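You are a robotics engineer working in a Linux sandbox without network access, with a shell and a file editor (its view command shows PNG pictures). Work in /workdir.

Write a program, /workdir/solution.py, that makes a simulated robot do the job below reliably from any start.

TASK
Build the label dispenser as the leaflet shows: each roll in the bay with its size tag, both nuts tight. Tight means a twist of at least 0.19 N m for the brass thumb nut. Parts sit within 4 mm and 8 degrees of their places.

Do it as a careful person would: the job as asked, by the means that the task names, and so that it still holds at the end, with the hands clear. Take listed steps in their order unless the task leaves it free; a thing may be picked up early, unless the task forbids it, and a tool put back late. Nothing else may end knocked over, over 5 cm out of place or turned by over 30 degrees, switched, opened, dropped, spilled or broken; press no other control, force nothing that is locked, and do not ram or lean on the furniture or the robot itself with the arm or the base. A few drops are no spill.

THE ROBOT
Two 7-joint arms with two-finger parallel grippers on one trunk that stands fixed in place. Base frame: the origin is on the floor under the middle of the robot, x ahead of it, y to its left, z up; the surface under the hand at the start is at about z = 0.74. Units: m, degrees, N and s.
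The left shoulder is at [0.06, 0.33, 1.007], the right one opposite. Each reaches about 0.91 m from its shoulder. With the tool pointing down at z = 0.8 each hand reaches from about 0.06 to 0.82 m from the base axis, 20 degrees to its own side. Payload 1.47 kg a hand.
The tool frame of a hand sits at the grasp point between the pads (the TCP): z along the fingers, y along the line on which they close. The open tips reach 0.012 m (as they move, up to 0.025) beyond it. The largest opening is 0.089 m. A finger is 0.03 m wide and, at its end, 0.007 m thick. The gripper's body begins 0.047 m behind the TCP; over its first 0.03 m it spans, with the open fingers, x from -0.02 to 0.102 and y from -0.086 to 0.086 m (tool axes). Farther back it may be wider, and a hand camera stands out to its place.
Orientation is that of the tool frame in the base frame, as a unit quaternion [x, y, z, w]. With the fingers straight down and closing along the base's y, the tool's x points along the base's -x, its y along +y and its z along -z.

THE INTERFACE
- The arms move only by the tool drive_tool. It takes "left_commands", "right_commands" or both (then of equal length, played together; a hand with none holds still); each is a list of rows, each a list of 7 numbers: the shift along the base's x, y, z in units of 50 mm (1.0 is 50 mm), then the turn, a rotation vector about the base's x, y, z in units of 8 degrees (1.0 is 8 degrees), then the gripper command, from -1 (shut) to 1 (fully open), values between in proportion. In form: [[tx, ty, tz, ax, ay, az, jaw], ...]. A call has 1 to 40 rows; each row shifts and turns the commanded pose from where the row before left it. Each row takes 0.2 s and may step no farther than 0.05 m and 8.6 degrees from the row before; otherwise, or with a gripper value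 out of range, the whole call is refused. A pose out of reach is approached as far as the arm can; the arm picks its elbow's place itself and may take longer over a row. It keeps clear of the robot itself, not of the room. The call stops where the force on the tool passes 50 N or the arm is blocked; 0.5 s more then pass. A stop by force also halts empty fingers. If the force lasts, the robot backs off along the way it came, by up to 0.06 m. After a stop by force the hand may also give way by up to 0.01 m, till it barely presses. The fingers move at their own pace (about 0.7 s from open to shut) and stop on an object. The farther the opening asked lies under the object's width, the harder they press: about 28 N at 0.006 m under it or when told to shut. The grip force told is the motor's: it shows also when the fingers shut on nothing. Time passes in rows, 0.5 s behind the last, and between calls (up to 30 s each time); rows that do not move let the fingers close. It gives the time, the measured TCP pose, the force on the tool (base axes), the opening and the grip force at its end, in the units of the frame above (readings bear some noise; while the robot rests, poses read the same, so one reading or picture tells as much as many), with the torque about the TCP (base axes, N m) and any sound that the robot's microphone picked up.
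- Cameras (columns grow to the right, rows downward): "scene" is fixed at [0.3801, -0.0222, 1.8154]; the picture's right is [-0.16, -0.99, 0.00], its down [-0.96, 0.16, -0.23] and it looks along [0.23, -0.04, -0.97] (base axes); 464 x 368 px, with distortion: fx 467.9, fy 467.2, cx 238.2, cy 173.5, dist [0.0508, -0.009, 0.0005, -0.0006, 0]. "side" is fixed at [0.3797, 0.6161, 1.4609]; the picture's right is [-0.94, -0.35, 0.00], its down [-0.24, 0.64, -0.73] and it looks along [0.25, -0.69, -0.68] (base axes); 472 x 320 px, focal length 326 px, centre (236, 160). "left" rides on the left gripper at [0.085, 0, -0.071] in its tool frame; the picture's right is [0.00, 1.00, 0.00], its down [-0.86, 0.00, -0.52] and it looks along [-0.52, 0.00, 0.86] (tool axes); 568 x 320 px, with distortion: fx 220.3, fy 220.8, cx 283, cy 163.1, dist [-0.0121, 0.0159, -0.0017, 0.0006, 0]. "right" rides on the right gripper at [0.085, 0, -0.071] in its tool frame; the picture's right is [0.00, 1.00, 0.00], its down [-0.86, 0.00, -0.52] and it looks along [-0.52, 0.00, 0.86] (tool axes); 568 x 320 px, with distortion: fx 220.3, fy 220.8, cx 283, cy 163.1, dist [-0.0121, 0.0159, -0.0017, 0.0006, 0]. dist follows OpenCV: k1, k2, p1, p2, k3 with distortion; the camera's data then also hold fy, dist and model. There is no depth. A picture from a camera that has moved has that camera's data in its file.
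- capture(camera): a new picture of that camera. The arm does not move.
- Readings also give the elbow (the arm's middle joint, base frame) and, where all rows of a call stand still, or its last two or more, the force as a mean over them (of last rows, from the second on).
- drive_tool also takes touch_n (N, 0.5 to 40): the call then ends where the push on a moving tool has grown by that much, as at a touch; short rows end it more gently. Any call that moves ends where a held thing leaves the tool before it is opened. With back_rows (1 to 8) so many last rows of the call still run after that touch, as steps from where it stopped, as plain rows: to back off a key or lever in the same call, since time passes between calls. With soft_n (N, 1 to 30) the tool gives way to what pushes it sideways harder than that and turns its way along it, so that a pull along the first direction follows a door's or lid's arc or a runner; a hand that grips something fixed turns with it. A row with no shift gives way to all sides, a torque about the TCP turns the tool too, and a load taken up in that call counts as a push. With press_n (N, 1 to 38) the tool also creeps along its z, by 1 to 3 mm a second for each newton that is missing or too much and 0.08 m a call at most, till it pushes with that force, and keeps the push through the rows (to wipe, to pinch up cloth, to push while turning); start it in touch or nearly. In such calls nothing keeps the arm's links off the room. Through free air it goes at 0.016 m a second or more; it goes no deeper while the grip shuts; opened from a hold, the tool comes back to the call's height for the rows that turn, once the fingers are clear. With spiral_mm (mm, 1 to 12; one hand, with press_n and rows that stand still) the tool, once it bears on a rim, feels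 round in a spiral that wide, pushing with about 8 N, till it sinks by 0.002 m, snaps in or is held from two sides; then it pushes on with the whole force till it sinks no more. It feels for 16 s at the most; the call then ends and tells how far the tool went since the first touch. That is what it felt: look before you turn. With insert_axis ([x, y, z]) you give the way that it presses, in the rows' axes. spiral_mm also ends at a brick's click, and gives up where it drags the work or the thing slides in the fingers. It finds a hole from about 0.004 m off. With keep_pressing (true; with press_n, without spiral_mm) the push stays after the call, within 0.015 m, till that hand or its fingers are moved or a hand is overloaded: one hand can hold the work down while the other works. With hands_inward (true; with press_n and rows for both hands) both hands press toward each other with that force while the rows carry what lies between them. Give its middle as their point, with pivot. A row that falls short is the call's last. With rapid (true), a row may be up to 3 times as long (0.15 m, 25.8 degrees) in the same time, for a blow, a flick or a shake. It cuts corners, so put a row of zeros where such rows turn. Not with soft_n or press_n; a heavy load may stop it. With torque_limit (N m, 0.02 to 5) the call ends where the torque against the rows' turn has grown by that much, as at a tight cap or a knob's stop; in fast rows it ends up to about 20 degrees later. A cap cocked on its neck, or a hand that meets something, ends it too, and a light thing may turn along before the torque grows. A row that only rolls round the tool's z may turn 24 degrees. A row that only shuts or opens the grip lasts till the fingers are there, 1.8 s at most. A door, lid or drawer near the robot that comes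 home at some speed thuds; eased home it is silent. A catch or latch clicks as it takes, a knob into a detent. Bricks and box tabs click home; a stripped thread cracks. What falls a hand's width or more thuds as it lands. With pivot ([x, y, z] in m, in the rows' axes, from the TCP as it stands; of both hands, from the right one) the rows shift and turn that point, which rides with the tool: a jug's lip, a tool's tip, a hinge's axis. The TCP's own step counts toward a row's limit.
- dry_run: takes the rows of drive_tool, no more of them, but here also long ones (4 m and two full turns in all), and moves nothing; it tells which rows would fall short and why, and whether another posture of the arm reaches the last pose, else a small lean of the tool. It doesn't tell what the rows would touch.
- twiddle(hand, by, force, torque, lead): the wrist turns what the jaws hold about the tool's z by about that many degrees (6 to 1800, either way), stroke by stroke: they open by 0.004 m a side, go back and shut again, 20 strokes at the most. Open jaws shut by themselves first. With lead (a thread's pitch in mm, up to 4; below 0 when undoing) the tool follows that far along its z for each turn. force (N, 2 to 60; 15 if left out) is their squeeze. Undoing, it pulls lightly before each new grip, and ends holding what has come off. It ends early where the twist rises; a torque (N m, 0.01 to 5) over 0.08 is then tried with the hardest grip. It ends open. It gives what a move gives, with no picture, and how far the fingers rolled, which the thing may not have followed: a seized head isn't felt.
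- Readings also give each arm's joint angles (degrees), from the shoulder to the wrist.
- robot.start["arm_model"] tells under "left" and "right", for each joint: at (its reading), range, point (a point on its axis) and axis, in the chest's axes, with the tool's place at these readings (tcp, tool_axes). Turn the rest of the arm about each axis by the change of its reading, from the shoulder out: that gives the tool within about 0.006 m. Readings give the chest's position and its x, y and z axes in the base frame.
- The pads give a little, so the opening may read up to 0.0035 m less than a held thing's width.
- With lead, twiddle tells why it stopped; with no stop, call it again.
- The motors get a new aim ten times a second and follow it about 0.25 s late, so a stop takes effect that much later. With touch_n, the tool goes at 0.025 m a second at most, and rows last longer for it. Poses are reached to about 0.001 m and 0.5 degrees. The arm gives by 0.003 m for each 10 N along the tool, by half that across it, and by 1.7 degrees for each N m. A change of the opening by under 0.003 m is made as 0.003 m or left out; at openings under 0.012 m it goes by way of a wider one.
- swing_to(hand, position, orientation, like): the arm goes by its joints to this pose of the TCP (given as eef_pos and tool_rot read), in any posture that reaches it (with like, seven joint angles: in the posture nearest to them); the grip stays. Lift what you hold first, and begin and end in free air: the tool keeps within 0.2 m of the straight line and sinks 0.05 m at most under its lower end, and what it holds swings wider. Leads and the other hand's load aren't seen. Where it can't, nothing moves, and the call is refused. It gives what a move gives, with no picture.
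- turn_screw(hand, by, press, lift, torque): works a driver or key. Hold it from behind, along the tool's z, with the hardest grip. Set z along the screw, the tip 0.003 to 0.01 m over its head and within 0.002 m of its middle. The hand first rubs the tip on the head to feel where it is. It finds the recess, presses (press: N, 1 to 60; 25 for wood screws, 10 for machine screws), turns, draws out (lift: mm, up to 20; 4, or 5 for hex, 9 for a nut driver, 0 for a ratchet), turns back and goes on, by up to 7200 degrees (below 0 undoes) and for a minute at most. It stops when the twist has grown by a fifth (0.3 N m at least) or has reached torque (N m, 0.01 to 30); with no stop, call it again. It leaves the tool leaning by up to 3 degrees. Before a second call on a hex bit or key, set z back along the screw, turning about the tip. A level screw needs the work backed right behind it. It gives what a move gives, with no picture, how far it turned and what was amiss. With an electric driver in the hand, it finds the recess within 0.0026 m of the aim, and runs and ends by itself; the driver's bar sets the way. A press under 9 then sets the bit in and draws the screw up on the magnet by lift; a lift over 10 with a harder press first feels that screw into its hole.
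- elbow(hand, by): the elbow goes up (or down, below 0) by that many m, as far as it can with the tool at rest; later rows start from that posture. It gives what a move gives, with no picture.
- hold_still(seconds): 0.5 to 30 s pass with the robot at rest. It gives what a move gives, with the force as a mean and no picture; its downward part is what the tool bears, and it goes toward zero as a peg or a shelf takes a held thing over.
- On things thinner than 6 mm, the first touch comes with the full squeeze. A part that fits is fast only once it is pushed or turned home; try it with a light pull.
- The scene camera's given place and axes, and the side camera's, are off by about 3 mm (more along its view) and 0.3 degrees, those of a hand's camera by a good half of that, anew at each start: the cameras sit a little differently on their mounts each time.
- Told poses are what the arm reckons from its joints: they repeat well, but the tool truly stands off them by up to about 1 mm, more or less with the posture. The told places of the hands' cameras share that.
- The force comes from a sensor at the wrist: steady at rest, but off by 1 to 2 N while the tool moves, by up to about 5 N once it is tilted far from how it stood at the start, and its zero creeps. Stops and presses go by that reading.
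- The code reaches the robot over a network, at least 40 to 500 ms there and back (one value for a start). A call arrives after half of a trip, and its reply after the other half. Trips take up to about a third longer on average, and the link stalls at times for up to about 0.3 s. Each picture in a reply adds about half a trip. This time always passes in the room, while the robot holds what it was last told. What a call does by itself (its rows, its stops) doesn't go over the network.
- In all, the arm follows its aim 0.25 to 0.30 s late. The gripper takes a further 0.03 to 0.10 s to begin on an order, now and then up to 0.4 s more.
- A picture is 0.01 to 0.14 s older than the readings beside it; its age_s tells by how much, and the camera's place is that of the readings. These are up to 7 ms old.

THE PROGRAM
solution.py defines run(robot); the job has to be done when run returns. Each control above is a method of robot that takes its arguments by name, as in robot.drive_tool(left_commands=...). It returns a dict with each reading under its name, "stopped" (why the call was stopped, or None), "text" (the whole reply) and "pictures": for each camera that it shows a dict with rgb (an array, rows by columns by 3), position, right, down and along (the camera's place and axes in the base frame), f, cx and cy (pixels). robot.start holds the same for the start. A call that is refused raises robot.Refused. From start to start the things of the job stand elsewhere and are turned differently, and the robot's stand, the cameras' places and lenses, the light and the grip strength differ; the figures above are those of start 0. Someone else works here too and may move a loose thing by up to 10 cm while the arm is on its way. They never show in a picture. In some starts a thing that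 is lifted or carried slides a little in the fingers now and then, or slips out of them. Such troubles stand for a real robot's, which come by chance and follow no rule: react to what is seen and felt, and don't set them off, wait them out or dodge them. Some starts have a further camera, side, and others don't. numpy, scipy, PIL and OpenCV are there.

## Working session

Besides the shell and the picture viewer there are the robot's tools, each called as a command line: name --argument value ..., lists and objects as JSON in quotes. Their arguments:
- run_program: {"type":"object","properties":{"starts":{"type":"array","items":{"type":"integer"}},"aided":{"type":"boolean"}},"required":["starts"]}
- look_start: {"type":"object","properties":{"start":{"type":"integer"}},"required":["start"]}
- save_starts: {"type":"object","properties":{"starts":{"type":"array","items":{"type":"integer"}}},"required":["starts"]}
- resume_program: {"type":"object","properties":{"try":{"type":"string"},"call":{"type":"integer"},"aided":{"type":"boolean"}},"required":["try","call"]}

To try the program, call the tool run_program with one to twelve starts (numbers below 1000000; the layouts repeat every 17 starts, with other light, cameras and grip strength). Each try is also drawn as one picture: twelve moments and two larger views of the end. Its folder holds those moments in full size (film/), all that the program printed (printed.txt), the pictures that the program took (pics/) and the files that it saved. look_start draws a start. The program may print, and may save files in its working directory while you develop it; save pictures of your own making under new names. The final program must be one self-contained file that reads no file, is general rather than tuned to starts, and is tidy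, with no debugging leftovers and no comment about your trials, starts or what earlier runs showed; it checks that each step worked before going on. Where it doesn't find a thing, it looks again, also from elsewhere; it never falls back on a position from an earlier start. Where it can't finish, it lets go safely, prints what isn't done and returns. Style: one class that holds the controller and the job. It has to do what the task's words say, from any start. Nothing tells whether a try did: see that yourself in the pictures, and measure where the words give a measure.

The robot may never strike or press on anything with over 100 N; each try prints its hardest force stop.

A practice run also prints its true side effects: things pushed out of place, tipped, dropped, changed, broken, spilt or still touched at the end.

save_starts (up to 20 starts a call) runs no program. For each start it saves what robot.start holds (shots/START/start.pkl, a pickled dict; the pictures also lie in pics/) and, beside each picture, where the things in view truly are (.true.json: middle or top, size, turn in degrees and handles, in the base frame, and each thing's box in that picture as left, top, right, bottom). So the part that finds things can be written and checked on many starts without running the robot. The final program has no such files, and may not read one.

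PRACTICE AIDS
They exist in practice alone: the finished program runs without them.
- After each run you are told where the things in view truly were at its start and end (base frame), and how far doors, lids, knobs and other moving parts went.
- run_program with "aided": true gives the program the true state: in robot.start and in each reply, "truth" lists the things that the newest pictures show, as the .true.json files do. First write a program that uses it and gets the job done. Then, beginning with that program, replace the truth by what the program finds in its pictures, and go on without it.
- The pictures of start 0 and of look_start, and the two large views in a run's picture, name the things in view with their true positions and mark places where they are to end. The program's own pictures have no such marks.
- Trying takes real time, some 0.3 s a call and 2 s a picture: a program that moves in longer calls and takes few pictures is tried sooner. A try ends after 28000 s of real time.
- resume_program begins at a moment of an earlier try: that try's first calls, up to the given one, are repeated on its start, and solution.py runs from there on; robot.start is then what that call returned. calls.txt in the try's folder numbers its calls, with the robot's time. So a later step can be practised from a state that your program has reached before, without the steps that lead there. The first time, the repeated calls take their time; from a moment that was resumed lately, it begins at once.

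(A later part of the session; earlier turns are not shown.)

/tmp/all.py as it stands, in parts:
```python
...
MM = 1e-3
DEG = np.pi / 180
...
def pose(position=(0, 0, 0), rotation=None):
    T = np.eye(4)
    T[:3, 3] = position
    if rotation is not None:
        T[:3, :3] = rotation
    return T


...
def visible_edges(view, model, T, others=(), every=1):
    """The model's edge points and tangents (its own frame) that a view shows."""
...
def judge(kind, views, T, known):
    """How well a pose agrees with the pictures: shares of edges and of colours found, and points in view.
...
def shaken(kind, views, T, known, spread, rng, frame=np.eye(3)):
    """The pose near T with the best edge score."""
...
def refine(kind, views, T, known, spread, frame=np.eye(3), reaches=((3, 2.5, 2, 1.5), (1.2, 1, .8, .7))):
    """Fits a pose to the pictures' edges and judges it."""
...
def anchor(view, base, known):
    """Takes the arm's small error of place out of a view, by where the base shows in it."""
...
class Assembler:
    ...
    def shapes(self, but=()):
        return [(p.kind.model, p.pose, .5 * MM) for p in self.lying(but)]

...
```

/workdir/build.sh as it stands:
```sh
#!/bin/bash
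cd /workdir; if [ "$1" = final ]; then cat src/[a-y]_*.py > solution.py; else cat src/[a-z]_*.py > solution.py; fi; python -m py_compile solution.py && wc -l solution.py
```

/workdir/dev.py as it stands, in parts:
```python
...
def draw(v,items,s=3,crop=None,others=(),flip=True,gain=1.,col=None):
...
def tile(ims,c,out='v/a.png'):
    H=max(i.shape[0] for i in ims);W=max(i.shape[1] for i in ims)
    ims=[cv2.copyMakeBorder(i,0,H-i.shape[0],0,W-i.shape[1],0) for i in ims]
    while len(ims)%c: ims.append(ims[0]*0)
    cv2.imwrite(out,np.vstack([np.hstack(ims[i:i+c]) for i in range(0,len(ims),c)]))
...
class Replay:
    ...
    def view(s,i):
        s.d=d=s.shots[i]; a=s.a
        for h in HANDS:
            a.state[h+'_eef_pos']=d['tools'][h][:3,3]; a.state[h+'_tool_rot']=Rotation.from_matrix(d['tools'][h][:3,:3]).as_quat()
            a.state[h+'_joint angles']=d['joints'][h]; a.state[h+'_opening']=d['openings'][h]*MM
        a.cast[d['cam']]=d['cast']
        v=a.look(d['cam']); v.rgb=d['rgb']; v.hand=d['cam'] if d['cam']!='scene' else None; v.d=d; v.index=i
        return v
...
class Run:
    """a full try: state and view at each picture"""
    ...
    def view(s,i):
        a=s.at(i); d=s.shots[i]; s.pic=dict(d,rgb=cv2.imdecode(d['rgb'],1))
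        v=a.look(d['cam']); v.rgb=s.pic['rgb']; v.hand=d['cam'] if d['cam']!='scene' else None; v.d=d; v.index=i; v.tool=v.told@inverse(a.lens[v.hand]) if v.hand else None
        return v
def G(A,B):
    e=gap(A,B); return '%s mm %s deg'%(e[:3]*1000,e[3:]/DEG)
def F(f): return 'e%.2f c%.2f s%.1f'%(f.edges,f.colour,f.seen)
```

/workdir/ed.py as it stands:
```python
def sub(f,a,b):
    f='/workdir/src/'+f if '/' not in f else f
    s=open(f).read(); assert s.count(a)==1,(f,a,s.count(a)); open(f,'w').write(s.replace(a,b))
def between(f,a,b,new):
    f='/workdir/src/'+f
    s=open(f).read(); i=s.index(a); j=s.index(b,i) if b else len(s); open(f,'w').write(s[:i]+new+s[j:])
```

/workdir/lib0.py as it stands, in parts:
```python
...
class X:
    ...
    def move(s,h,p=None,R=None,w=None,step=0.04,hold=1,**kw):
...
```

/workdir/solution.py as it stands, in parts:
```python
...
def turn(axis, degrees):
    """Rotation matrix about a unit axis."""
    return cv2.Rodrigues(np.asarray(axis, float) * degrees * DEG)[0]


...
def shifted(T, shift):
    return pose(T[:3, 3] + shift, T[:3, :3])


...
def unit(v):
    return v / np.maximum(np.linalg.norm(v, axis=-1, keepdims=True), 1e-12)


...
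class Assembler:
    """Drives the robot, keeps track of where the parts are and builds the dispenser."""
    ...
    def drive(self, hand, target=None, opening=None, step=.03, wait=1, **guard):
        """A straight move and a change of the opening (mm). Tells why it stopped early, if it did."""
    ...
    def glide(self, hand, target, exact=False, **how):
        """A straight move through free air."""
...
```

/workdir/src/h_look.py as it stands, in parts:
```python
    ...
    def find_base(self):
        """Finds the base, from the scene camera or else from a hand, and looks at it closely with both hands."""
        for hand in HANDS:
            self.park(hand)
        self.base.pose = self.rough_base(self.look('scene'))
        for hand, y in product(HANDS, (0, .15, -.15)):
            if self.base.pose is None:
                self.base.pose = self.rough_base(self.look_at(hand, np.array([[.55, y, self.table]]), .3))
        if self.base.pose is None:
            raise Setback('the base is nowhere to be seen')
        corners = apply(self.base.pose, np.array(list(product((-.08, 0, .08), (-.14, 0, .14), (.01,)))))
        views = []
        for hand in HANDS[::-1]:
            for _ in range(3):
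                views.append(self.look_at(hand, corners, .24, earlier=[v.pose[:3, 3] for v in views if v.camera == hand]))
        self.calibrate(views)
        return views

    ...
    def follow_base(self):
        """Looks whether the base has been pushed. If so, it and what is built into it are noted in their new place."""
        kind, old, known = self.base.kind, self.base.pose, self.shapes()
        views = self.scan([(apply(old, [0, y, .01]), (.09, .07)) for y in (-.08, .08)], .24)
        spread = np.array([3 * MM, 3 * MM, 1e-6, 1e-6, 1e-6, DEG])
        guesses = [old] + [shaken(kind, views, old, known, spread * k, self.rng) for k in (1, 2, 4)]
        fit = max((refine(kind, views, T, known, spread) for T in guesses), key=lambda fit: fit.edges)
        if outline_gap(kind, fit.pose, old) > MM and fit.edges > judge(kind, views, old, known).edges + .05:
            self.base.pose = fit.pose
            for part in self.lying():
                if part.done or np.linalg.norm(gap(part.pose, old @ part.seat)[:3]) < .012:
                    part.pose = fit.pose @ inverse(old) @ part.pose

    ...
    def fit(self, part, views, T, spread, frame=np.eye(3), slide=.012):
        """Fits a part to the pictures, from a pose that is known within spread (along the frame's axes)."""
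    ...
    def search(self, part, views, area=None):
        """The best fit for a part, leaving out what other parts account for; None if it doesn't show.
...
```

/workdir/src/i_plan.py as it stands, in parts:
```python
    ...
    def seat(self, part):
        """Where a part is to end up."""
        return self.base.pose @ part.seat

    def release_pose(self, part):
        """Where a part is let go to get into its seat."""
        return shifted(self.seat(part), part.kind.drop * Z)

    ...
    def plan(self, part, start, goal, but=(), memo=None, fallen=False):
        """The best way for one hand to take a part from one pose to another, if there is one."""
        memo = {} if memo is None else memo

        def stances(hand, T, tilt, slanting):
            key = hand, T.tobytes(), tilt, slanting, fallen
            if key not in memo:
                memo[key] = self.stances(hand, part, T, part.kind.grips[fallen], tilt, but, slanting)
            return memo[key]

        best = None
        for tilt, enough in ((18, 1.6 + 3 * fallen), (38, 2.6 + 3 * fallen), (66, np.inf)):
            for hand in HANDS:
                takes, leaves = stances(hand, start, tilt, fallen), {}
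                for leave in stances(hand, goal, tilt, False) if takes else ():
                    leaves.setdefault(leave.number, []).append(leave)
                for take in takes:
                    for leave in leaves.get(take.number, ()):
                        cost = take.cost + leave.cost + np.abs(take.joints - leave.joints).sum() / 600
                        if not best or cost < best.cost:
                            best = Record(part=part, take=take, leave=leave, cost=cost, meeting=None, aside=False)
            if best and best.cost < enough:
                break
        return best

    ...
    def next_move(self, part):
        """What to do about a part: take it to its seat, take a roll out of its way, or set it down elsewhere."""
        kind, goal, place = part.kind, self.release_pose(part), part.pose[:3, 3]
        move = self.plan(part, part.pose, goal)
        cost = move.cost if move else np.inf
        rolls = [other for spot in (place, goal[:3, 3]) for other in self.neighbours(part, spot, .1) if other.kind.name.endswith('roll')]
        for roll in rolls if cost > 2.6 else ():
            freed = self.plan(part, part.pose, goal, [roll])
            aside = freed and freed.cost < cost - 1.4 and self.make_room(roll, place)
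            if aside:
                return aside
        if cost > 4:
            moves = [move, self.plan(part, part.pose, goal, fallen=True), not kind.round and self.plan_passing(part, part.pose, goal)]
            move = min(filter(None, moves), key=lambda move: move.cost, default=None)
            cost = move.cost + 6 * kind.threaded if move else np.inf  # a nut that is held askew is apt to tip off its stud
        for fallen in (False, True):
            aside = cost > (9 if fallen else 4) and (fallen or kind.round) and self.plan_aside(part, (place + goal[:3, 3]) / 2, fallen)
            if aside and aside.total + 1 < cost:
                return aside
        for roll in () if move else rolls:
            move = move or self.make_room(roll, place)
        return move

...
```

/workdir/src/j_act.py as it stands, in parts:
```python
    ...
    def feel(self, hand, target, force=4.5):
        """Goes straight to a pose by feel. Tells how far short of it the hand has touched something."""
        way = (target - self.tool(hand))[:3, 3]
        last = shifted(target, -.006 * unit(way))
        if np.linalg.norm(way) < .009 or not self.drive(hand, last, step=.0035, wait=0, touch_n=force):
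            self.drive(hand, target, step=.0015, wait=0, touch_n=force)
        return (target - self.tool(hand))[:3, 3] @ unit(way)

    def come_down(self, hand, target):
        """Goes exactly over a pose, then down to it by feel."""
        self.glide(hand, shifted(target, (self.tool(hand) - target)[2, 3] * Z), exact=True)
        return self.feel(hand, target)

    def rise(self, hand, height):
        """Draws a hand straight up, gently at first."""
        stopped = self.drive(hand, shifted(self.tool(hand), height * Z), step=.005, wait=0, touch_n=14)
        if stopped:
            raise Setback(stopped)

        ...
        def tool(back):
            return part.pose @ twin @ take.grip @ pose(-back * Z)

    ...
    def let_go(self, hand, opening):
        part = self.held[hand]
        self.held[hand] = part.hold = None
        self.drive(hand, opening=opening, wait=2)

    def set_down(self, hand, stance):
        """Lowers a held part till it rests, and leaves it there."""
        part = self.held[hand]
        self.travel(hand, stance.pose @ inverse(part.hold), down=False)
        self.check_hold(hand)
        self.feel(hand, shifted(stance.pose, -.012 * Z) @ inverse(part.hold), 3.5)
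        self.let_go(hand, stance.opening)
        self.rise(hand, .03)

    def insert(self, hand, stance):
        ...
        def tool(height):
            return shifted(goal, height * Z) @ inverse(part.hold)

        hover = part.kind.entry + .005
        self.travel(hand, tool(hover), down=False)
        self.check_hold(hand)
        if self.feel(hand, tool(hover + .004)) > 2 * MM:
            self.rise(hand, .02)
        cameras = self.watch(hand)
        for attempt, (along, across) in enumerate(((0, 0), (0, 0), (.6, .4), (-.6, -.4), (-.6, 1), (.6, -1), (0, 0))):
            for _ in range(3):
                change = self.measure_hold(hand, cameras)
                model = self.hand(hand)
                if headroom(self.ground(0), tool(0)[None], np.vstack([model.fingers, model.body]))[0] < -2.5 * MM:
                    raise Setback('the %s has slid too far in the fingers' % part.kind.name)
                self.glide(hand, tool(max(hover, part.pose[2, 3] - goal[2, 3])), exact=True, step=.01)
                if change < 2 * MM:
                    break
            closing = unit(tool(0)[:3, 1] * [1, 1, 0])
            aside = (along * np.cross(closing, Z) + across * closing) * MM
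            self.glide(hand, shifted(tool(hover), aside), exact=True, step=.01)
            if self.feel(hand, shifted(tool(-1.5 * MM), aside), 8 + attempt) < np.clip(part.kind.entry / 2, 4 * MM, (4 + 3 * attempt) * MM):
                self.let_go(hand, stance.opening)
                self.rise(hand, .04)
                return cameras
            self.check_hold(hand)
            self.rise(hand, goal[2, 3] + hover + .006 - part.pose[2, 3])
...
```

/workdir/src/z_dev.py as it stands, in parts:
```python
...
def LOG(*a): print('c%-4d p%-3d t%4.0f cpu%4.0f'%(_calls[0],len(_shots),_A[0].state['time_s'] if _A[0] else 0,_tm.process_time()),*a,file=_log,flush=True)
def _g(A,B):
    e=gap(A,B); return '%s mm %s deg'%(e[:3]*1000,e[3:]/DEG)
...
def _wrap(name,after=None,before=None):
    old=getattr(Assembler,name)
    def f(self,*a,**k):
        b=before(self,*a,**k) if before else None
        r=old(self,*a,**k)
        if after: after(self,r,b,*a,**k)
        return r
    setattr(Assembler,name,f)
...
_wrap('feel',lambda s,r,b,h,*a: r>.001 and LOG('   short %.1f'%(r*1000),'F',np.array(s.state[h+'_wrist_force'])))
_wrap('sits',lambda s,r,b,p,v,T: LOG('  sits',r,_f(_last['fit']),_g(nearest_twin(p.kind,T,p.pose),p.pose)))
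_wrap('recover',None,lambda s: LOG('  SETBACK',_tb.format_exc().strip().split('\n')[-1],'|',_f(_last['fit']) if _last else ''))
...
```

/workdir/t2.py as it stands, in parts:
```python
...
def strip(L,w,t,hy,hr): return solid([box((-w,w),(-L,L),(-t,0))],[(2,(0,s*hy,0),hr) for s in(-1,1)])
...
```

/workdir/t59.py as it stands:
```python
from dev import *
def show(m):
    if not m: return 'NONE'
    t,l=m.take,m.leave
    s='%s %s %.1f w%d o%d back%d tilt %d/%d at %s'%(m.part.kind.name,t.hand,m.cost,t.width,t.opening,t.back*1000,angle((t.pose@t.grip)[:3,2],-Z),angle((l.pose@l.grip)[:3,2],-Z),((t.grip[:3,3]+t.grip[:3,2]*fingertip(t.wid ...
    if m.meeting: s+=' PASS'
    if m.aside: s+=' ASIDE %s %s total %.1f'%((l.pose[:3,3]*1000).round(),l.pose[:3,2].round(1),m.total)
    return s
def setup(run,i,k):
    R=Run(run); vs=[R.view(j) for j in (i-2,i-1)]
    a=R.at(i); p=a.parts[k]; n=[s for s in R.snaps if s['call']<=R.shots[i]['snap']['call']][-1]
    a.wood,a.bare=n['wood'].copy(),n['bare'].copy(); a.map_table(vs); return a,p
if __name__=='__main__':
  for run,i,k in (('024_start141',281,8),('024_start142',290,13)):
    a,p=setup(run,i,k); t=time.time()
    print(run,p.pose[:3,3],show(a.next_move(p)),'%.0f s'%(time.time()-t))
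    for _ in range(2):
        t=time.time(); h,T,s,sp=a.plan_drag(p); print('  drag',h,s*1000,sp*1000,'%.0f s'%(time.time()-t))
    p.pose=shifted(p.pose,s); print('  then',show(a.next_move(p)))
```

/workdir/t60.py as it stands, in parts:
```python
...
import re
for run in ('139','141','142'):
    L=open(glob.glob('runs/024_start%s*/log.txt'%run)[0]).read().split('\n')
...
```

```bash
cd /workdir && export OMP_NUM_THREADS=1 OPENBLAS_NUM_THREADS=1 && cat > e1.py <<'E'
from ed import *
sub('i_plan.py',"""            cost = move.cost + 6 * kind.threaded if move else np.inf  # a nut that is held askew is apt to tip off its stud
""","""            cost = move.cost if move else np.inf
""")
sub('i_plan.py',"""        best = None
        for tilt, enough in""","""        best, onto_stud = None, part.kind.threaded and np.allclose(goal, self.release_pose(part))
        for tilt, enough in""")
sub('i_plan.py',"""                        if not best or cost < best.cost:
                            best = Record(part=part, take""","""                        cost += 5 * (onto_stud and leave.grip[2, 2] > -.75)  # a nut that is held askew is apt to tip off
                        if not best or cost < best.cost:
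                            best = Record(part=part, take""")
E
python e1.py; sed -i "s/for run in ('139','141','142')/for run in ('139',)/" t60.py; python t60.py | tail -3; d=$(ls -d runs/024_start139*); grep RESULT $d/log.txt | cut -c1-130;  awk "/===== 11 /{f=1} f{print} /RESULT.* 11 /{if(f)exit}" $d/log.txt | cut -c7-11,26-150 | grep -E "plan|SETB|short|drag|hold|passed" | head -24
```

```text
  then red strip left 2.5 w18 o24 back0 tilt 2/0 at [0. 0. 3.]
139 428 [0.34 0.17 0.76] -0.9998775929640266 nut right 4.0 w26 o38 back0 tilt 59/30 at [-9.  0. -4.] ASIDE [322.  88. 766.] [ 0. -1.  0.] total 7.3 105 s
139 428 [0.32 0.09 0.76] 1.4874168143337488e-17 nut left 3.7 w26 o38 back0 tilt 59/30 at [ 3.  0. -4.] 10 s
c349  p99  t 650 cpu 194 RESULT ok 0 cheek 497 s
c1119 p379 t1927 cpu 471 RESULT FAIL 3 roller _GiveUp() False
c1210 p398 t2057 cpu 479 RESULT ok 5 divider 83 s
c1547 p466 t2910 cpu1782 RESULT FAIL 9 nut _GiveUp() True
c1637 p487 t3058 cpu1807 RESULT ok 10 nut 147 s
c1983 p564 t3644 cpu1902 RESULT FAIL 11 XL tag Setback('the fingers touch something on the way to the XL tag') False
c2091 p586 t3818 cpu1920 RESULT ok 12 L tag 174 s
c2206 p611 t4011 cpu1939 RESULT ok 14 S tag 138 s
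c2669 p715 t4718 cpu2025 RESULT FAIL 15 XL roll _GiveUp() False
c3121 p815 t5427 cpu2107 RESULT FAIL 16 L roll _GiveUp() False
c3580 p915 t6202 cpu2211 RESULT FAIL 17 M roll _GiveUp() True
p489   plan XL tag left 0.5 w3 o15 back0 tilt 0/0 at [0. 0. 0.]
p492   hold 1.8 e0.77 c0.60 s0.4 [-0.2  1.7  0.4] mm [-0.  0.  0.] deg
p492    short 8.9 F [ 0.6  1.7 -0.4]
p494   hold 48.4 e0.53 c0.71 s0.7 [ -0.5 -12.1  -0.8] mm [-95.   -0.4  -0.7] deg
p494    short 101.2 F [-0.1  1.2 -0.2]
p494   SETBACK <run_path>.Setback: the XL tag has slid too far in the fingers | e0.53 c0.71 s0.7
p498   plan XL tag left 0.5 w3 o15 back0 tilt 0/0 at [0. 0. 0.]
p501   hold 1.9 e0.68 c0.75 s0.4 [-0.6  0.3  1.7] mm [-0.  0. -0.] deg
p501    short 8.4 F [0.8 1.7 0. ]
p503   hold 0.2 e0.62 c0.91 s0.4 [ 0.1 -0.1  0.1] mm [-0.  0.  0.] deg
p503    short 8.8 F [ 0.4  2.  -0.1]
p505   hold 0.9 e0.64 c0.75 s0.4 [-0.5  0.3 -0.6] mm [-0.  0. -0.] deg
p505    short 8.0 F [ 1.   1.3 -0.5]
p507   hold 0.6 e0.64 c0.75 s0.4 [ 0.2 -0.1  0.5] mm [-0.  0.  0.] deg
p507    short 10.2 F [ 1.6  1.  -0.2]
p509   hold 1.1 e0.83 c0.25 s0.6 [-0.7  0.5 -0.6] mm [-0.   0.  -0.1] deg
p509    short 9.3 F [ 1.3  1.4 -0.7]
p511   hold 1.1 e0.95 c0.25 s0.4 [-0.7  0.1 -0.8] mm [-0.   0.1 -0.2] deg
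p511    short 8.3 F [ 1.4  1.2 -0.3]
p513   hold 0.6 e0.66 c0.33 s0.4 [0.2 0.4 0.5] mm [ 0. -0. -0.] deg
p513    short 9.0 F [ 1.2  1.6 -0.1]
p513    short 21.4 F [ 1.4  1.3 -0.4]
p513   SETBACK <run_path>.Setback: the XL tag does not go into its seat | e0.58 c0.50 s0.3
p519   plan XL tag left 3.5 w32 o44 back0 tilt 18/0 at [-0. -2.  0.] PASS w30 at [ 0. -8. -2.] [340.   0. 889.]
```

```bash
cd /workdir && export OMP_NUM_THREADS=1 OPENBLAS_NUM_THREADS=1 && sed -i 's/leave.grip\[2, 2\] > -.75/leave.grip[2, 2] > -.9/' src/i_plan.py && cat > t61.py <<'E'
from dev import *
R=Run('024_start139'); ims=[]
for i in (490,491,492,493,499,500):
    v=R.view(i); a=R.a; p=a.parts[11]
    ims.append(draw(v,[(p.kind.model,p.pose),(a.base.kind.model,a.base.pose)],s=3,crop=(a.seat(p)[:3,3],150,130),gain=1.4))
tile(ims,3)
E
python t61.py
```

```text
(no output)
```

View /workdir/v/a.png

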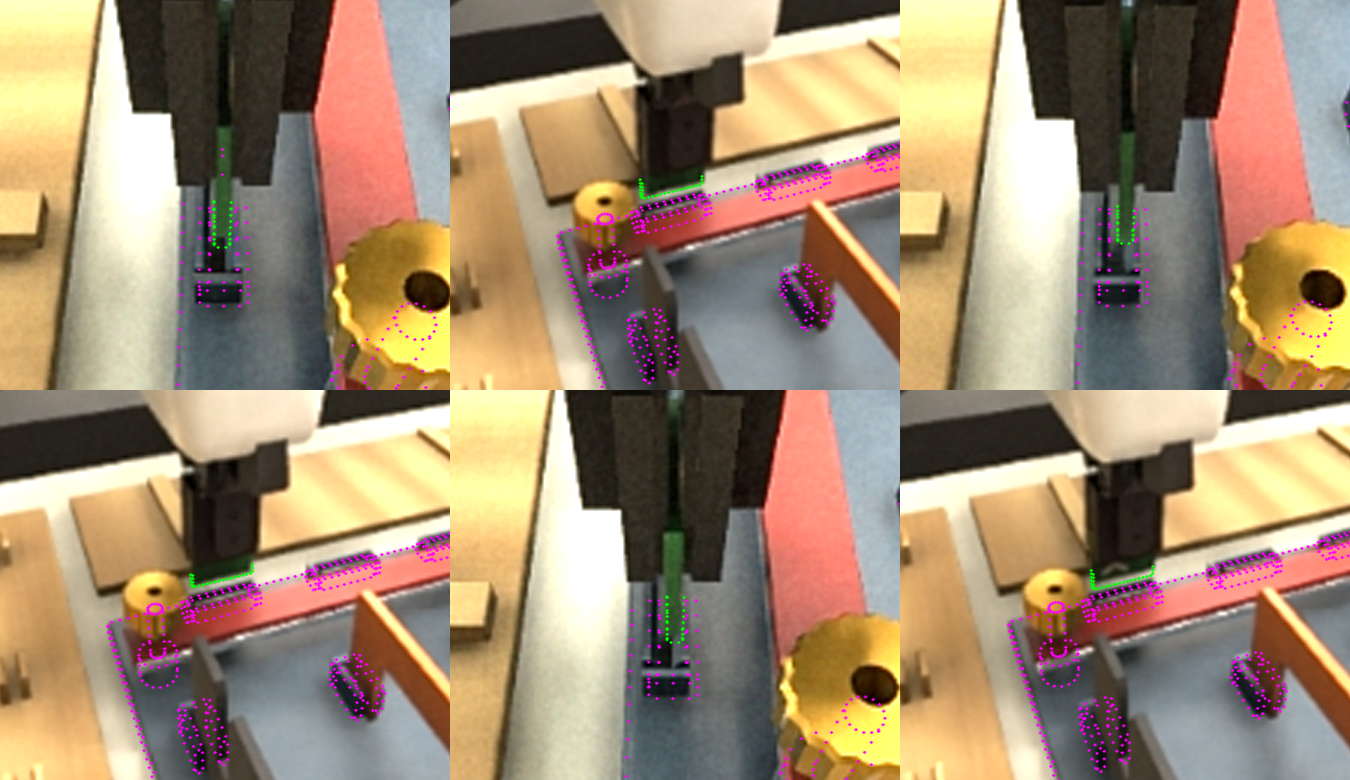

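```bash
cd /workdir && export OMP_NUM_THREADS=1 OPENBLAS_NUM_THREADS=1 && d=$(ls -d runs/024_start139*); grep -E "^c[0-9 ]+p[0-9 ]+t.*  base" $d/log.txt | cut -c7-11,26-150 | head -12; cat > t62.py <<'E'
from dev import *
R=Run('024_start139')
for ii in ((514,515,516,517),):
    vs=[R.view(i) for i in ii]; a=R.a; kind=a.base.kind; old=a.base.pose; known=a.shapes()
    spread = np.array([3 * MM, 3 * MM, 1e-6, 1e-6, 1e-6, DEG])
    print([v.hand for v in vs],F(judge(kind,vs,old,known)))
    for T in [old] + [shaken(kind, vs, old, known, spread * k, a.rng) for k in (1, 2, 4)]:
        f=refine(kind,vs,T,known,spread); print(F(f),G(old,f.pose))
for i in (490,492,500,502):
    v=R.view(i); a=R.a; T=v.pose.copy(); parts=[(p.kind.model, p.pose, 1.5 * MM) for p in a.parts if p.pose is not None]
    anchor(v,a.base,parts); print(i,v.hand,G(T,v.pose),len(visible_edges(v,a.base.kind.model,a.base.pose,parts,2)[0]))
E
python t62.py; grep -iE "base" $d/*.txt | grep -v "^$d/log" | head -5 | cut -c1-250
```

```text
p79    base [0. 0. 0.] mm [0. 0. 0.] deg e0.61 c0.94 s1.9
p86    base [0. 0. 0.] mm [0. 0. 0.] deg e0.60 c0.95 s1.9
p319   base [0. 0. 0.] mm [0. 0. 0.] deg e0.67 c0.95 s1.9
p379   base [0. 0. 0.] mm [0. 0. 0.] deg e0.65 c0.94 s2.0
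p458   base [0. 0. 0.] mm [0. 0. 0.] deg e0.62 c0.91 s1.2
p517   base [0. 0. 0.] mm [0. 0. 0.] deg e0.62 c0.91 s1.2
p524   base [0. 0. 0.] mm [0. 0. 0.] deg e0.69 c0.92 s1.4
p533   base [0. 0. 0.] mm [0. 0. 0.] deg e0.68 c0.91 s1.4
p540   base [-0.7 -0.3 -0. ] mm [-0.  -0.  -0.1] deg e0.59 c0.90 s1.4
p549   base [0. 0. 0.] mm [0. 0. 0.] deg e0.66 c0.92 s1.1
p561   base [0. 0. 0.] mm [0. 0. 0.] deg e0.65 c0.91 s1.1
p852   base [0. 0. 0.] mm [0. 0. 0.] deg e0.60 c0.74 s0.8
['right', 'left', 'left', 'left'] e0.59 c0.94 s0.8
e0.63 c0.92 s0.8 [-0.54 -0.44 -0.  ] mm [-0.   -0.   -0.03] deg
e0.63 c0.92 s0.8 [-0.52 -0.52  0.  ] mm [ 0.   -0.    0.01] deg
e0.63 c0.92 s0.8 [-0.55 -0.53  0.  ] mm [-0. -0. -0.] deg
e0.63 c0.92 s0.8 [-0.54 -0.53  0.  ] mm [-0.   -0.   -0.01] deg
490 left [ 0.63  0.33 -0.67] mm [-0.02 -0.02 -0.  ] deg 122
492 left [ 0.67  0.28 -0.61] mm [-0.02 -0.03 -0.01] deg 122
500 right [ 0.07  0.12 -0.78] mm [-0.03 -0.06  0.02] deg 279
502 right [ 0.14  0.08 -0.76] mm [-0.03 -0.06  0.01] deg 279
```

```bash
cd /workdir && grep -l spiral *.py | head; python - <<'E'
import glob,re,collections
C=collections.Counter()
for f in sorted(glob.glob('runs/02[24]*/log.txt')+glob.glob('runs/019*/log.txt')):
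    n=0;name=None;held=False
    for l in open(f):
        if '=====' in l: name=l.split('=====')[1].split(None,1)[1].strip().split()[-1]
        if '  hold ' in l: held=True
        m=re.search(r'short ([\d.]+)',l)
        if m and held and float(m.group(1))>4.5: n+=1
        if held and ('  sits' in l or 'SETBACK' in l):
            C[name,min(n,4),'SETBACK' in l]+=1; n=0; held=False
for k in sorted(C): print(k,C[k],end='; ')
E
```

```text
('cheek', 0, False) 43; ('cheek', 1, False) 1; ('divider', 0, False) 56; ('divider', 1, False) 5; ('divider', 2, False) 2; ('divider', 4, False) 1; ('divider', 4, True) 2; ('nut', 0, False) 35; ('nut', 2, False) 2; ('nut', 3, False) 1; ('nut', 3, True) 1; ('roll', 0, False) 131; ('roll', 4, True) 1; ('roller', 0, False) 41; ('roller', 1, False) 1; ('strip', 0, False) 41; ('strip', 1, False) 1; ('strip', 4, True) 1; ('tag', 0, False) 64; ('tag', 1, False) 6; ('tag', 2, False) 6; ('tag', 2, True) 1; ('tag', 4, False) 2; ('tag', 4, True) 3; 
```

```bash
cd /workdir && export OMP_NUM_THREADS=1 OPENBLAS_NUM_THREADS=1 && cat > e1.py <<'E'
from ed import *
between('j_act.py',"""        for attempt, (along, across) in enumerate(""","""            for _ in range(3):
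                change""","""        for attempt in range(5):
""")
between('j_act.py',"""            closing = unit(tool(0)[:3, 1]""","""                self.let_go(hand, stance.opening)
                self.rise(hand, .04)""","""            enough = np.clip(part.kind.entry / 2, 4 * MM, (4 + 3 * attempt) * MM)
            self.glide(hand, tool(hover), exact=True, step=.01)
            if self.feel(hand, tool(-1.5 * MM), 8 + attempt) < enough or attempt and self.feel_round(hand, tool(-1.5 * MM)) < enough:
""")
sub('j_act.py',"""    def come_down(self""","""    def feel_round(self, hand, target):
        \"\"\"Lets a held part that bears on a rim feel for its way down. Tells how far short of a pose it ends.\"\"\"
        self.drive(hand, wait=2, press_n=8, spiral_mm=3, insert_axis=[0, 0, -1])
        way = (target - self.tool(hand))[:3, 3]
        return -way[2] if np.linalg.norm(way[:2]) < 3.5 * MM else np.inf

    def come_down(self""")
sub('h_look.py',"""old) > MM and fit.edges > judge(kind, views, old, known).edges + .05:""","""old) > .6 * MM and fit.edges > judge(kind, views, old, known).edges + .03:""")
sub('z_dev.py',"""_wrap('sits',""","""_wrap('feel_round',lambda s,r,b,h,T: LOG('   ROUND short %.1f'%(r*1000),_g(T,s.tool(h)),'t%.0f'%(s.state['time_s']-b),[l for l in s.state['text'].split('\\n') if 'spiral' in l or 'sank' in l or 'touch' in l][:1]),lambda s,h,T: s.state['time_s'])
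_wrap('sits',""")
E
python e1.py && ./build.sh && cat > x_off.py <<'E'

_ins=Assembler.insert
def insert(self,hand,stance):
    k=self.held[hand].kind
    if _rng.random()<(.8 if k.lettered else 0 if k.name.endswith('roll') else .45):
        a=_rng.uniform(0,360); d=turn(Z,a)@X*2.4*MM
        LOG('  INJECTED OFFSET',d*1000); stance=Record(**{**vars(stance),'pose':shifted(stance.pose,d)})
    return _ins(self,hand,stance)
Assembler.insert=insert
E
cat x_off.py >> solution.py && python -m py_compile solution.py && sed -n '/    def insert/,/    def carry/p' src/j_act.py | tail -20
```

```text
2299 solution.py
        for attempt in range(5):
            for _ in range(3):
                change = self.measure_hold(hand, cameras)
                model = self.hand(hand)
                if headroom(self.ground(0), tool(0)[None], np.vstack([model.fingers, model.body]))[0] < -2.5 * MM:
                    raise Setback('the %s has slid too far in the fingers' % part.kind.name)
                self.glide(hand, tool(max(hover, part.pose[2, 3] - goal[2, 3])), exact=True, step=.01)
                if change < 2 * MM:
                    break
            enough = np.clip(part.kind.entry / 2, 4 * MM, (4 + 3 * attempt) * MM)
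            self.glide(hand, tool(hover), exact=True, step=.01)
            if self.feel(hand, tool(-1.5 * MM), 8 + attempt) < enough or attempt and self.feel_round(hand, tool(-1.5 * MM)) < enough:
                self.let_go(hand, stance.opening)
                self.rise(hand, .04)
                return cameras
            self.check_hold(hand)
            self.rise(hand, goal[2, 3] + hover + .006 - part.pose[2, 3])
        raise Setback('the %s does not go into its seat' % part.kind.name)

    def carry(self, move, views):
```

run_program --starts '[106,137,139,146,151,155]'

```text
start 106: the program ran to its end; ended at 1692 s after 876 calls; force stops 0; side effects: none; picture: runs/025_start106/film.png
truly, at the start (base frame, m): dispenser base middle [0.6, 0.0, 0.762], turned -90.0 degrees; notched cheek middle [0.463, -0.203, 0.775], turned -90.0 degrees; notched cheek middle [0.463, -0.248, 0.775], turned -90.0 degrees; roll divider middle [0.613, -0.203, 0.775], turned -90.0 degrees; roll divider middle [0.613, -0.248, 0.775], turned -90.0 degrees; roll divider middle [0.613, -0.293, 0.775], turned -90.0 degrees; bed roller middle [0.538, -0.348, 0.764], turned 0.0 degrees; bed roller middle [0.539, -0.398, 0.764], turned 0.0 degrees; small size roll middle [0.57, 0.35, 0.78], turned -90.0 degrees; small size tag middle [0.485, 0.263, 0.764], turned -90.0 degrees; medium size roll middle [0.675, 0.24, 0.786], turned -90.0 degrees; medium size tag middle [0.485, 0.391, 0.764], turned -90.0 degrees; large size roll middle [0.57, 0.24, 0.784], turned -90.0 degrees; large size tag middle [0.485, 0.199, 0.764], turned -90.0 degrees; extra large size roll middle [0.676, 0.331, 0.782], turned 87.0 degrees; extra large size tag middle [0.485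, 0.327, 0.764], turned -90.0 degrees
truly, at the end (base frame, m): dispenser base middle [0.6, 0.0, 0.762], turned -90.0 degrees; notched cheek middle [0.633, -0.134, 0.775], turned -90.0 degrees; notched cheek middle [0.633, 0.134, 0.775], turned -90.0 degrees; roll divider middle [0.632, 0.067, 0.775], turned -90.0 degrees; roll divider middle [0.633, -0.067, 0.775], turned -90.0 degrees; roll divider middle [0.633, 0.0, 0.775], turned -90.0 degrees; bed roller middle [0.658, 0.0, 0.77], turned 90.0 degrees; bed roller middle [0.608, 0.001, 0.77], turned 90.0 degrees; small size roll middle [0.633, 0.1, 0.801], turned -90.0 degrees; small size tag middle [0.513, 0.101, 0.764], turned -90.0 degrees; medium size roll middle [0.633, 0.033, 0.808], turned -90.0 degrees; medium size tag middle [0.513, 0.033, 0.764], turned -90.0 degrees; large size roll middle [0.633, -0.034, 0.806], turned -90.0 degrees; large size tag middle [0.513, -0.035, 0.764], turned -90.0 degrees; extra large size roll middle [0.633, -0.101, 0.803], turned -90.0 degrees; extra large size tag middle [0.514, -0.1, 0.764], turned -90.0 degrees
Setback: the L tag does not go into its seat.
The dispenser is built.

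start 137: the program ran to its end; ended at 2126 s after 1036 calls; force stops 0; side effects: none; picture: runs/025_start137/film.png
truly, at the start (base frame, m): dispenser base middle [0.6, -0.15, 0.762], turned -90.0 degrees; notched cheek middle [0.485, -0.35, 0.775], turned -90.0 degrees; notched cheek middle [0.485, -0.395, 0.775], turned -90.0 degrees; roll divider middle [0.635, -0.35, 0.775], turned -90.0 degrees; roll divider middle [0.635, -0.395, 0.775], turned -90.0 degrees; roll divider middle [0.635, -0.44, 0.775], turned -90.0 degrees; bed roller middle [0.56, -0.495, 0.764], turned 0.0 degrees; bed roller middle [0.56, -0.545, 0.764], turned 0.0 degrees; small size roll middle [0.57, 0.2, 0.78], turned -90.0 degrees; small size tag middle [0.485, 0.113, 0.764], turned -90.0 degrees; medium size roll middle [0.675, 0.09, 0.786], turned -90.0 degrees; medium size tag middle [0.485, 0.241, 0.764], turned -90.0 degrees; large size roll middle [0.57, 0.09, 0.784], turned -90.0 degrees; large size tag middle [0.485, 0.049, 0.764], turned -90.0 degrees; extra large size roll middle [0.675, 0.2, 0.782], turned -90.0 degrees; extra large size tag middle [0.485, 0.177, 0.764], turned -90.0 degrees
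truly, at the end (base frame, m): dispenser base middle [0.6, -0.15, 0.762], turned -90.0 degrees; notched cheek middle [0.632, -0.284, 0.775], turned -90.0 degrees; notched cheek middle [0.633, -0.016, 0.775], turned -90.0 degrees; roll divider middle [0.633, -0.083, 0.775], turned -90.0 degrees; roll divider middle [0.633, -0.15, 0.775], turned -90.0 degrees; roll divider middle [0.632, -0.217, 0.775], turned -90.0 degrees; bed roller middle [0.657, -0.151, 0.77], turned 90.0 degrees; bed roller middle [0.608, -0.151, 0.77], turned 90.0 degrees; small size roll middle [0.633, -0.048, 0.801], turned -90.0 degrees; small size tag middle [0.514, -0.049, 0.764], turned -90.0 degrees; medium size roll middle [0.633, -0.117, 0.808], turned -90.0 degrees; medium size tag middle [0.514, -0.116, 0.764], turned -90.0 degrees; large size roll middle [0.633, -0.183, 0.806], turned -90.0 degrees; large size tag middle [0.514, -0.183, 0.764], turned -90.0 degrees; extra large size roll middle [0.633, -0.25, 0.803], turned -90.0 degrees; extra large size tag middle [0.514, -0.25, 0.764], turned -90.0 degrees
The dispenser is built.

start 139: the program ran to its end; ended at 1620 s after 809 calls; force stops 0; side effects: none; picture: runs/025_start139/film.png
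truly, at the start (base frame, m): dispenser base middle [0.5, -0.05, 0.762], turned -90.0 degrees; notched cheek middle [0.385, -0.25, 0.775], turned -90.0 degrees; notched cheek middle [0.385, -0.295, 0.775], turned -90.0 degrees; roll divider middle [0.535, -0.25, 0.775], turned -90.0 degrees; roll divider middle [0.535, -0.295, 0.775], turned -90.0 degrees; roll divider middle [0.535, -0.34, 0.775], turned -90.0 degrees; bed roller middle [0.46, -0.395, 0.764], turned 0.0 degrees; bed roller middle [0.46, -0.445, 0.764], turned 0.0 degrees; small size roll middle [0.47, 0.3, 0.78], turned -90.0 degrees; small size tag middle [0.385, 0.213, 0.764], turned -90.0 degrees; medium size roll middle [0.575, 0.19, 0.786], turned -90.0 degrees; medium size tag middle [0.385, 0.341, 0.764], turned -90.0 degrees; large size roll middle [0.47, 0.19, 0.784], turned -90.0 degrees; large size tag middle [0.385, 0.149, 0.764], turned -90.0 degrees; extra large size roll middle [0.575, 0.3, 0.782], turned -90.0 degrees; extra large size tag middle [0.385, 0.277, 0.764], turned -90.0 degrees
truly, at the end (base frame, m): dispenser base middle [0.5, -0.05, 0.762], turned -90.0 degrees; notched cheek middle [0.533, 0.084, 0.775], turned -90.0 degrees; notched cheek middle [0.533, -0.184, 0.775], turned -90.0 degrees; roll divider middle [0.533, 0.017, 0.775], turned -90.0 degrees; roll divider middle [0.533, -0.117, 0.775], turned -90.0 degrees; roll divider middle [0.532, -0.05, 0.775], turned -90.0 degrees; bed roller middle [0.558, -0.049, 0.77], turned 90.0 degrees; bed roller middle [0.508, -0.05, 0.77], turned 90.0 degrees; small size roll middle [0.533, 0.051, 0.801], turned -90.0 degrees; small size tag middle [0.413, 0.051, 0.764], turned -90.0 degrees; medium size roll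 middle [0.533, -0.016, 0.808], turned -90.0 degrees; medium size tag middle [0.414, -0.016, 0.764], turned -89.0 degrees; large size roll middle [0.533, -0.083, 0.806], turned -90.0 degrees; large size tag middle [0.413, -0.083, 0.764], turned -90.0 degrees; extra large size roll middle [0.533, -0.151, 0.803], turned -90.0 degrees; extra large size tag middle [0.413, -0.15, 0.764], turned -90.0 degrees
The dispenser is built.

start 146: the program ran to its end; ended at 2845 s after 1209 calls; force stops 0; side effects: none; picture: runs/025_start146/film.png
truly, at the start (base frame, m): dispenser base middle [0.5, 0.0, 0.762], turned -90.0 degrees; notched cheek middle [0.385, -0.2, 0.775], turned -90.0 degrees; notched cheek middle [0.385, -0.245, 0.775], turned -90.0 degrees; roll divider middle [0.535, -0.2, 0.775], turned -90.0 degrees; roll divider middle [0.535, -0.245, 0.775], turned -90.0 degrees; roll divider middle [0.535, -0.29, 0.775], turned -90.0 degrees; bed roller middle [0.46, -0.345, 0.764], turned 0.0 degrees; bed roller middle [0.46, -0.395, 0.764], turned 0.0 degrees; small size roll middle [0.47, 0.35, 0.78], turned -90.0 degrees; small size tag middle [0.385, 0.263, 0.764], turned -90.0 degrees; medium size roll middle [0.575, 0.24, 0.786], turned -90.0 degrees; medium size tag middle [0.385, 0.391, 0.764], turned -90.0 degrees; large size roll middle [0.47, 0.24, 0.784], turned -90.0 degrees; large size tag middle [0.385, 0.199, 0.764], turned -90.0 degrees; extra large size roll middle [0.575, 0.35, 0.782], turned -90.0 degrees; extra large size tag middle [0.385, 0.327, 0.764], turned -90.0 degrees
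truly, at the end (base frame, m): dispenser base middle [0.499, 0.0, 0.762], turned -90.0 degrees; notched cheek middle [0.532, 0.134, 0.775], turned -90.0 degrees; notched cheek middle [0.532, -0.134, 0.775], turned -90.0 degrees; roll divider middle [0.532, 0.067, 0.775], turned -90.0 degrees; roll divider middle [0.532, -0.067, 0.775], turned -90.0 degrees; roll divider middle [0.532, 0.0, 0.775], turned -90.0 degrees; bed roller middle [0.556, 0.0, 0.77], turned 90.0 degrees; bed roller middle [0.507, -0.002, 0.77], turned 90.0 degrees; small size roll middle [0.531, 0.1, 0.801], turned -90.0 degrees; small size tag middle [0.413, 0.101, 0.764], turned -90.0 degrees; medium size roll middle [0.531, 0.033, 0.808], turned -90.0 degrees; medium size tag middle [0.413, 0.033, 0.764], turned -90.0 degrees; large size roll middle [0.532, -0.034, 0.806], turned -90.0 degrees; large size tag middle [0.413, -0.033, 0.764], turned -90.0 degrees; extra large size roll middle [0.532, -0.101, 0.803], turned -90.0 degrees; extra large size tag middle [0.413, -0.1, 0.764], turned -90.0 degrees
Setback: there is no free way for the right hand.
Setback: there is no free way for the right hand.
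Setback: there is no free way for the right hand.
Setback: there is no free way for the right hand.
Setback: stopped in row 5 (right hand): the held thing left the tool; the commanded pose is now the measured one.
Setback: no hand can get at the nut.
Setback: there is no free way for the right hand.
Setback: there is no free way for the left hand.
Setback: there is no free way for the right hand.
Setback: there is no free way for the left hand.
Setback: stopped in row 7 (left hand): the held thing left the tool; the commanded pose is now the measured one.
Setback: the M tag has slipped out of the fingers.
The dispenser is built.

start 151: the program ran to its end; ended at 2458 s after 1050 calls; force stops 0; side effects: none; picture: runs/025_start151/film.png
truly, at the start (base frame, m): dispenser base middle [0.5, -0.1, 0.762], turned -90.0 degrees; notched cheek middle [0.385, -0.3, 0.775], turned -90.0 degrees; notched cheek middle [0.385, -0.345, 0.775], turned -90.0 degrees; roll divider middle [0.535, -0.3, 0.775], turned -90.0 degrees; roll divider middle [0.535, -0.345, 0.775], turned -90.0 degrees; roll divider middle [0.535, -0.39, 0.775], turned -90.0 degrees; bed roller middle [0.46, -0.445, 0.764], turned 0.0 degrees; bed roller middle [0.46, -0.495, 0.764], turned 0.0 degrees; small size roll middle [0.473, 0.272, 0.78], turned 78.0 degrees; small size tag middle [0.385, 0.163, 0.764], turned -90.0 degrees; medium size roll middle [0.575, 0.14, 0.786], turned -90.0 degrees; medium size tag middle [0.385, 0.291, 0.764], turned -90.0 degrees; large size roll middle [0.31, 0.333, 0.782], turned -80.0 degrees; large size tag middle [0.385, 0.099, 0.764], turned -90.0 degrees; extra large size roll middle [0.575, 0.25, 0.782], turned -90.0 degrees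; extra large size tag middle [0.385, 0.227, 0.764], turned -90.0 degrees
truly, at the end (base frame, m): dispenser base middle [0.499, -0.1, 0.762], turned -90.0 degrees; notched cheek middle [0.532, -0.234, 0.775], turned -90.0 degrees; notched cheek middle [0.532, 0.034, 0.775], turned -90.0 degrees; roll divider middle [0.532, -0.033, 0.775], turned -90.0 degrees; roll divider middle [0.533, -0.167, 0.775], turned -90.0 degrees; roll divider middle [0.533, -0.1, 0.775], turned -90.0 degrees; bed roller middle [0.508, -0.1, 0.77], turned 90.0 degrees; bed roller middle [0.556, -0.099, 0.77], turned 90.0 degrees; small size roll middle [0.532, -0.001, 0.801], turned -90.0 degrees; small size tag middle [0.414, 0.0, 0.764], turned -90.0 degrees; medium size roll middle [0.532, -0.067, 0.808], turned -90.0 degrees; medium size tag middle [0.413, -0.066, 0.764], turned -90.0 degrees; large size roll middle [0.532, -0.134, 0.806], turned -90.0 degrees; large size tag middle [0.414, -0.133, 0.764], turned -90.0 degrees; extra large size roll middle [0.532, -0.201, 0.803], turned -90.0 degrees; extra large size tag middle [0.414, -0.2, 0.764], turned -90.0 degrees
Setback: stopped in row 3 (right hand): the held thing left the tool; the commanded pose is now the measured one.
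Setback: stopped in row 7 (right hand): the held thing left the tool; the commanded pose is now the measured one.
Setback: there is no free way for the right hand.
Setback: there is no free way for the right hand.
Setback: there is no free way for the right hand.
The dispenser is built.

start 155: the program ran to its end; ended at 1975 s after 893 calls; force stops 0; side effects: none; picture: runs/025_start155/film.png
truly, at the start (base frame, m): dispenser base middle [0.65, -0.05, 0.762], turned -90.0 degrees; notched cheek middle [0.535, -0.25, 0.775], turned -90.0 degrees; notched cheek middle [0.535, -0.295, 0.775], turned -90.0 degrees; roll divider middle [0.685, -0.25, 0.775], turned -90.0 degrees; roll divider middle [0.685, -0.295, 0.775], turned -90.0 degrees; roll divider middle [0.685, -0.34, 0.775], turned -90.0 degrees; bed roller middle [0.61, -0.395, 0.764], turned 0.0 degrees; bed roller middle [0.61, -0.445, 0.764], turned 0.0 degrees; small size roll middle [0.62, 0.3, 0.78], turned -90.0 degrees; small size tag middle [0.535, 0.213, 0.764], turned -90.0 degrees; medium size roll middle [0.725, 0.19, 0.786], turned -90.0 degrees; medium size tag middle [0.535, 0.341, 0.764], turned -90.0 degrees; large size roll middle [0.62, 0.19, 0.784], turned -90.0 degrees; large size tag middle [0.535, 0.149, 0.764], turned -90.0 degrees; extra large size roll middle [0.725, 0.3, 0.782], turned -90.0 degrees; extra large size tag middle [0.535, 0.277, 0.764], turned -90.0 degrees
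truly, at the end (base frame, m): dispenser base middle [0.65, -0.05, 0.762], turned -90.0 degrees; notched cheek middle [0.683, -0.184, 0.775], turned -90.0 degrees; notched cheek middle [0.683, 0.084, 0.775], turned -90.0 degrees; roll divider middle [0.683, 0.017, 0.775], turned -90.0 degrees; roll divider middle [0.683, -0.117, 0.775], turned -90.0 degrees; roll divider middle [0.683, -0.05, 0.775], turned -90.0 degrees; bed roller middle [0.708, -0.051, 0.77], turned 90.0 degrees; bed roller middle [0.658, -0.05, 0.77], turned 90.0 degrees; small size roll middle [0.683, 0.05, 0.801], turned -90.0 degrees; small size tag middle [0.564, 0.051, 0.764], turned -90.0 degrees; medium size roll middle [0.683, -0.016, 0.808], turned -90.0 degrees; medium size tag middle [0.564, -0.016, 0.764], turned -90.0 degrees; large size roll middle [0.683, -0.084, 0.806], turned -90.0 degrees; large size tag middle [0.564, -0.083, 0.764], turned -90.0 degrees; extra large size roll middle [0.683, -0.15, 0.803], turned -90.0 degrees; extra large size tag middle [0.564, -0.15, 0.764], turned -90.0 degrees
The dispenser is built.
```

```bash
cd /workdir; grep -h ROUND runs/025*/log.txt | cut -c26-200 | awk 'NR<=3{print} NR>3{print substr($0,1,60)}' | head -24; echo; grep -h -A1 "stop twiddle" runs/025_start106*/log.txt | cut -c26-200 | head -10; grep -c REFUSED runs/025*/log.txt; grep -h REFUSED runs/025*/log.txt | cut -c26-330 | head -3
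```

```text
   ROUND short 2.3 [-0.5 -2.1  2.3] mm [-0.4 -1.   0.2] deg t4 ['the right tool went since the first touch: [-0.0016, -0.0023, -0.0132]']
   ROUND short 1.9 [-1.9 -1.9  1.9] mm [-0.9  0.2  0. ] deg t8 ['the right tool went since the first touch: [-0.0029, -0.0023, -0.0132]']
   ROUND short 1.3 [-2.8  0.2  1.3] mm [-0.5 -0.3 -0. ] deg t4 ['the left tool went since the first touch: [-0.004, 0.0016, -0.009]']
   ROUND short inf [4.9 1.4 2.8] mm [ 0.1 -0.1 -0.2] deg t6 
   ROUND short inf [5.  1.6 1.4] mm [0.1 0.1 0.2] deg t6 ['t
   ROUND short inf [5.7 2.2 0.8] mm [-0.2  0.2  0.1] deg t5 
   ROUND short inf [5.1 0.6 1.5] mm [-0.  -0.1 -0.1] deg t6 
   ROUND short 3.1 [-3.1  0.7  3.1] mm [-0.  -0.5  0.4] deg 
   ROUND short 1.1 [ 0.6 -1.3  1.1] mm [-0.4 -0.6 -0.2] deg 
   ROUND short 1.3 [-0.6 -0.1  1.3] mm [-0.1  0.1  0.2] deg 
   ROUND short 1.0 [-2.9 -0.2  1. ] mm [-0.7 -0.4  0.2] deg 
   ROUND short inf [-2.1 -3.1 -1.6] mm [-0.4 -1.2 -0.3] deg 
   ROUND short inf [-1.3 -3.3 -1.4] mm [-0.4  0.2  0. ] deg 
   ROUND short inf [-1.2 -3.5 -1.3] mm [-0.4  0.1  0. ] deg 
   ROUND short -1.5 [-2.1 -2.8 -1.5] mm [-0.2 -0.4  0.5] deg
   ROUND short inf [-2.3 -3.4 -1.8] mm [ 0.2 -0.8  0.5] deg 
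   ROUND short inf [-2.8 -2.3 -1.3] mm [ 0.2 -0.8  0.1] deg 
   ROUND short -1.3 [-2.6 -1.5 -1.3] mm [ 0.1 -0.2  0.5] deg
   ROUND short 14.1 [-1.1 -1.4 14.1] mm [-0.6 -0.8 -2.2] deg
   ROUND short 8.1 [1.6 2.  8.1] mm [-1.6  4.  -0.8] deg t12
   ROUND short 2.0 [2.5 1.2 2. ] mm [-0.4 -1.   0. ] deg t6 
   ROUND short -0.8 [-0.8  1.5 -0.8] mm [-0.9 -0.6  0.5] deg
   ROUND short inf [1.  3.5 0.1] mm [-0.   0.2  0.1] deg t5 
   ROUND short 1.2 [0.1 2.9 1.2] mm [ 0.1 -0.2 -0.1] deg t5 

     stop twiddle left None z66.6 F [ 0.   0.  -0.1] T [0.02, 0.0, 0.01] w38.7
         ['fingers rolled: 720.0'] [-11.4, 26.2, 34.5, 116.3, -20.7, 43.1, -144.4]
     stop twiddle left None z64.5 F [-0.2  0.   0. ] T [0.01, -0.03, 0.0] w38.1
         ['fingers rolled: 720.0'] [-9.5, 25.8, 32.3, 116.6, -19.1, 42.5, -121.8]
     stop twiddle left None z61.5 F [-0.2  0.1 -0.1] T [-0.01, -0.04, -0.01] w38.1
         ['fingers rolled: 720.0'] [-9.8, 26.8, 32.8, 115.8, -19.5, 43.4, -119.9]
     stop twiddle left the twist at the wrist rose to the torque asked for z63.2 F [-0.2  0.1  0.2] T [0.01, -0.03, 0.0] w38.1
         ['fingers rolled: 11.0'] [-13.1, 27.5, 36.3, 115.8, -22.1, 43.7, -136.7]

     stop twiddle right None z67.1 F [ 0.2  0.5 -0.5] T [-0.09, 0.03, 0.0] w38.4
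runs/025_start106/log.txt:0
runs/025_start137/log.txt:0
runs/025_start139/log.txt:0
runs/025_start146/log.txt:14
runs/025_start151/log.txt:2
runs/025_start155/log.txt:0
   REFUSED swing_to it found no way there; nothing moved [0.2538906640133675, 0.19366399604587572, 0.9327853955335875] [87.48243770284125, 14.83956569481821, 0.0, 119.04336810303379, -75.55791672977959, 60.25534664706329, 126.30796827237509] from [ 63.8  13.8   0.4 117.6 -38.1  56.   38.7]
   REFUSED swing_to it found no way there; nothing moved [0.2538906640133675, 0.19366399604587575, 0.8927853955335875] [87.26885757987203, 19.413829547388055, 0.0, 119.23392189866483, -78.4131822391356, 59.03733414214072, 131.64965895521868] from [ 63.6  11.4   0.9 116.4 -36.7  58.9  36.4]
   REFUSED swing_to it found no way there; nothing moved [0.28693436401518346, -0.06208584889541369, 0.8531983000345523] [50.99064676770433, -1.3478681270095105, 1.8, 152.44567574781138, -43.39087251533537, -1.3772740829600636, -24.11910039316259] from [ 59.6   6.6   3.6 142.3 -59.7  32.4 -61.9]
```

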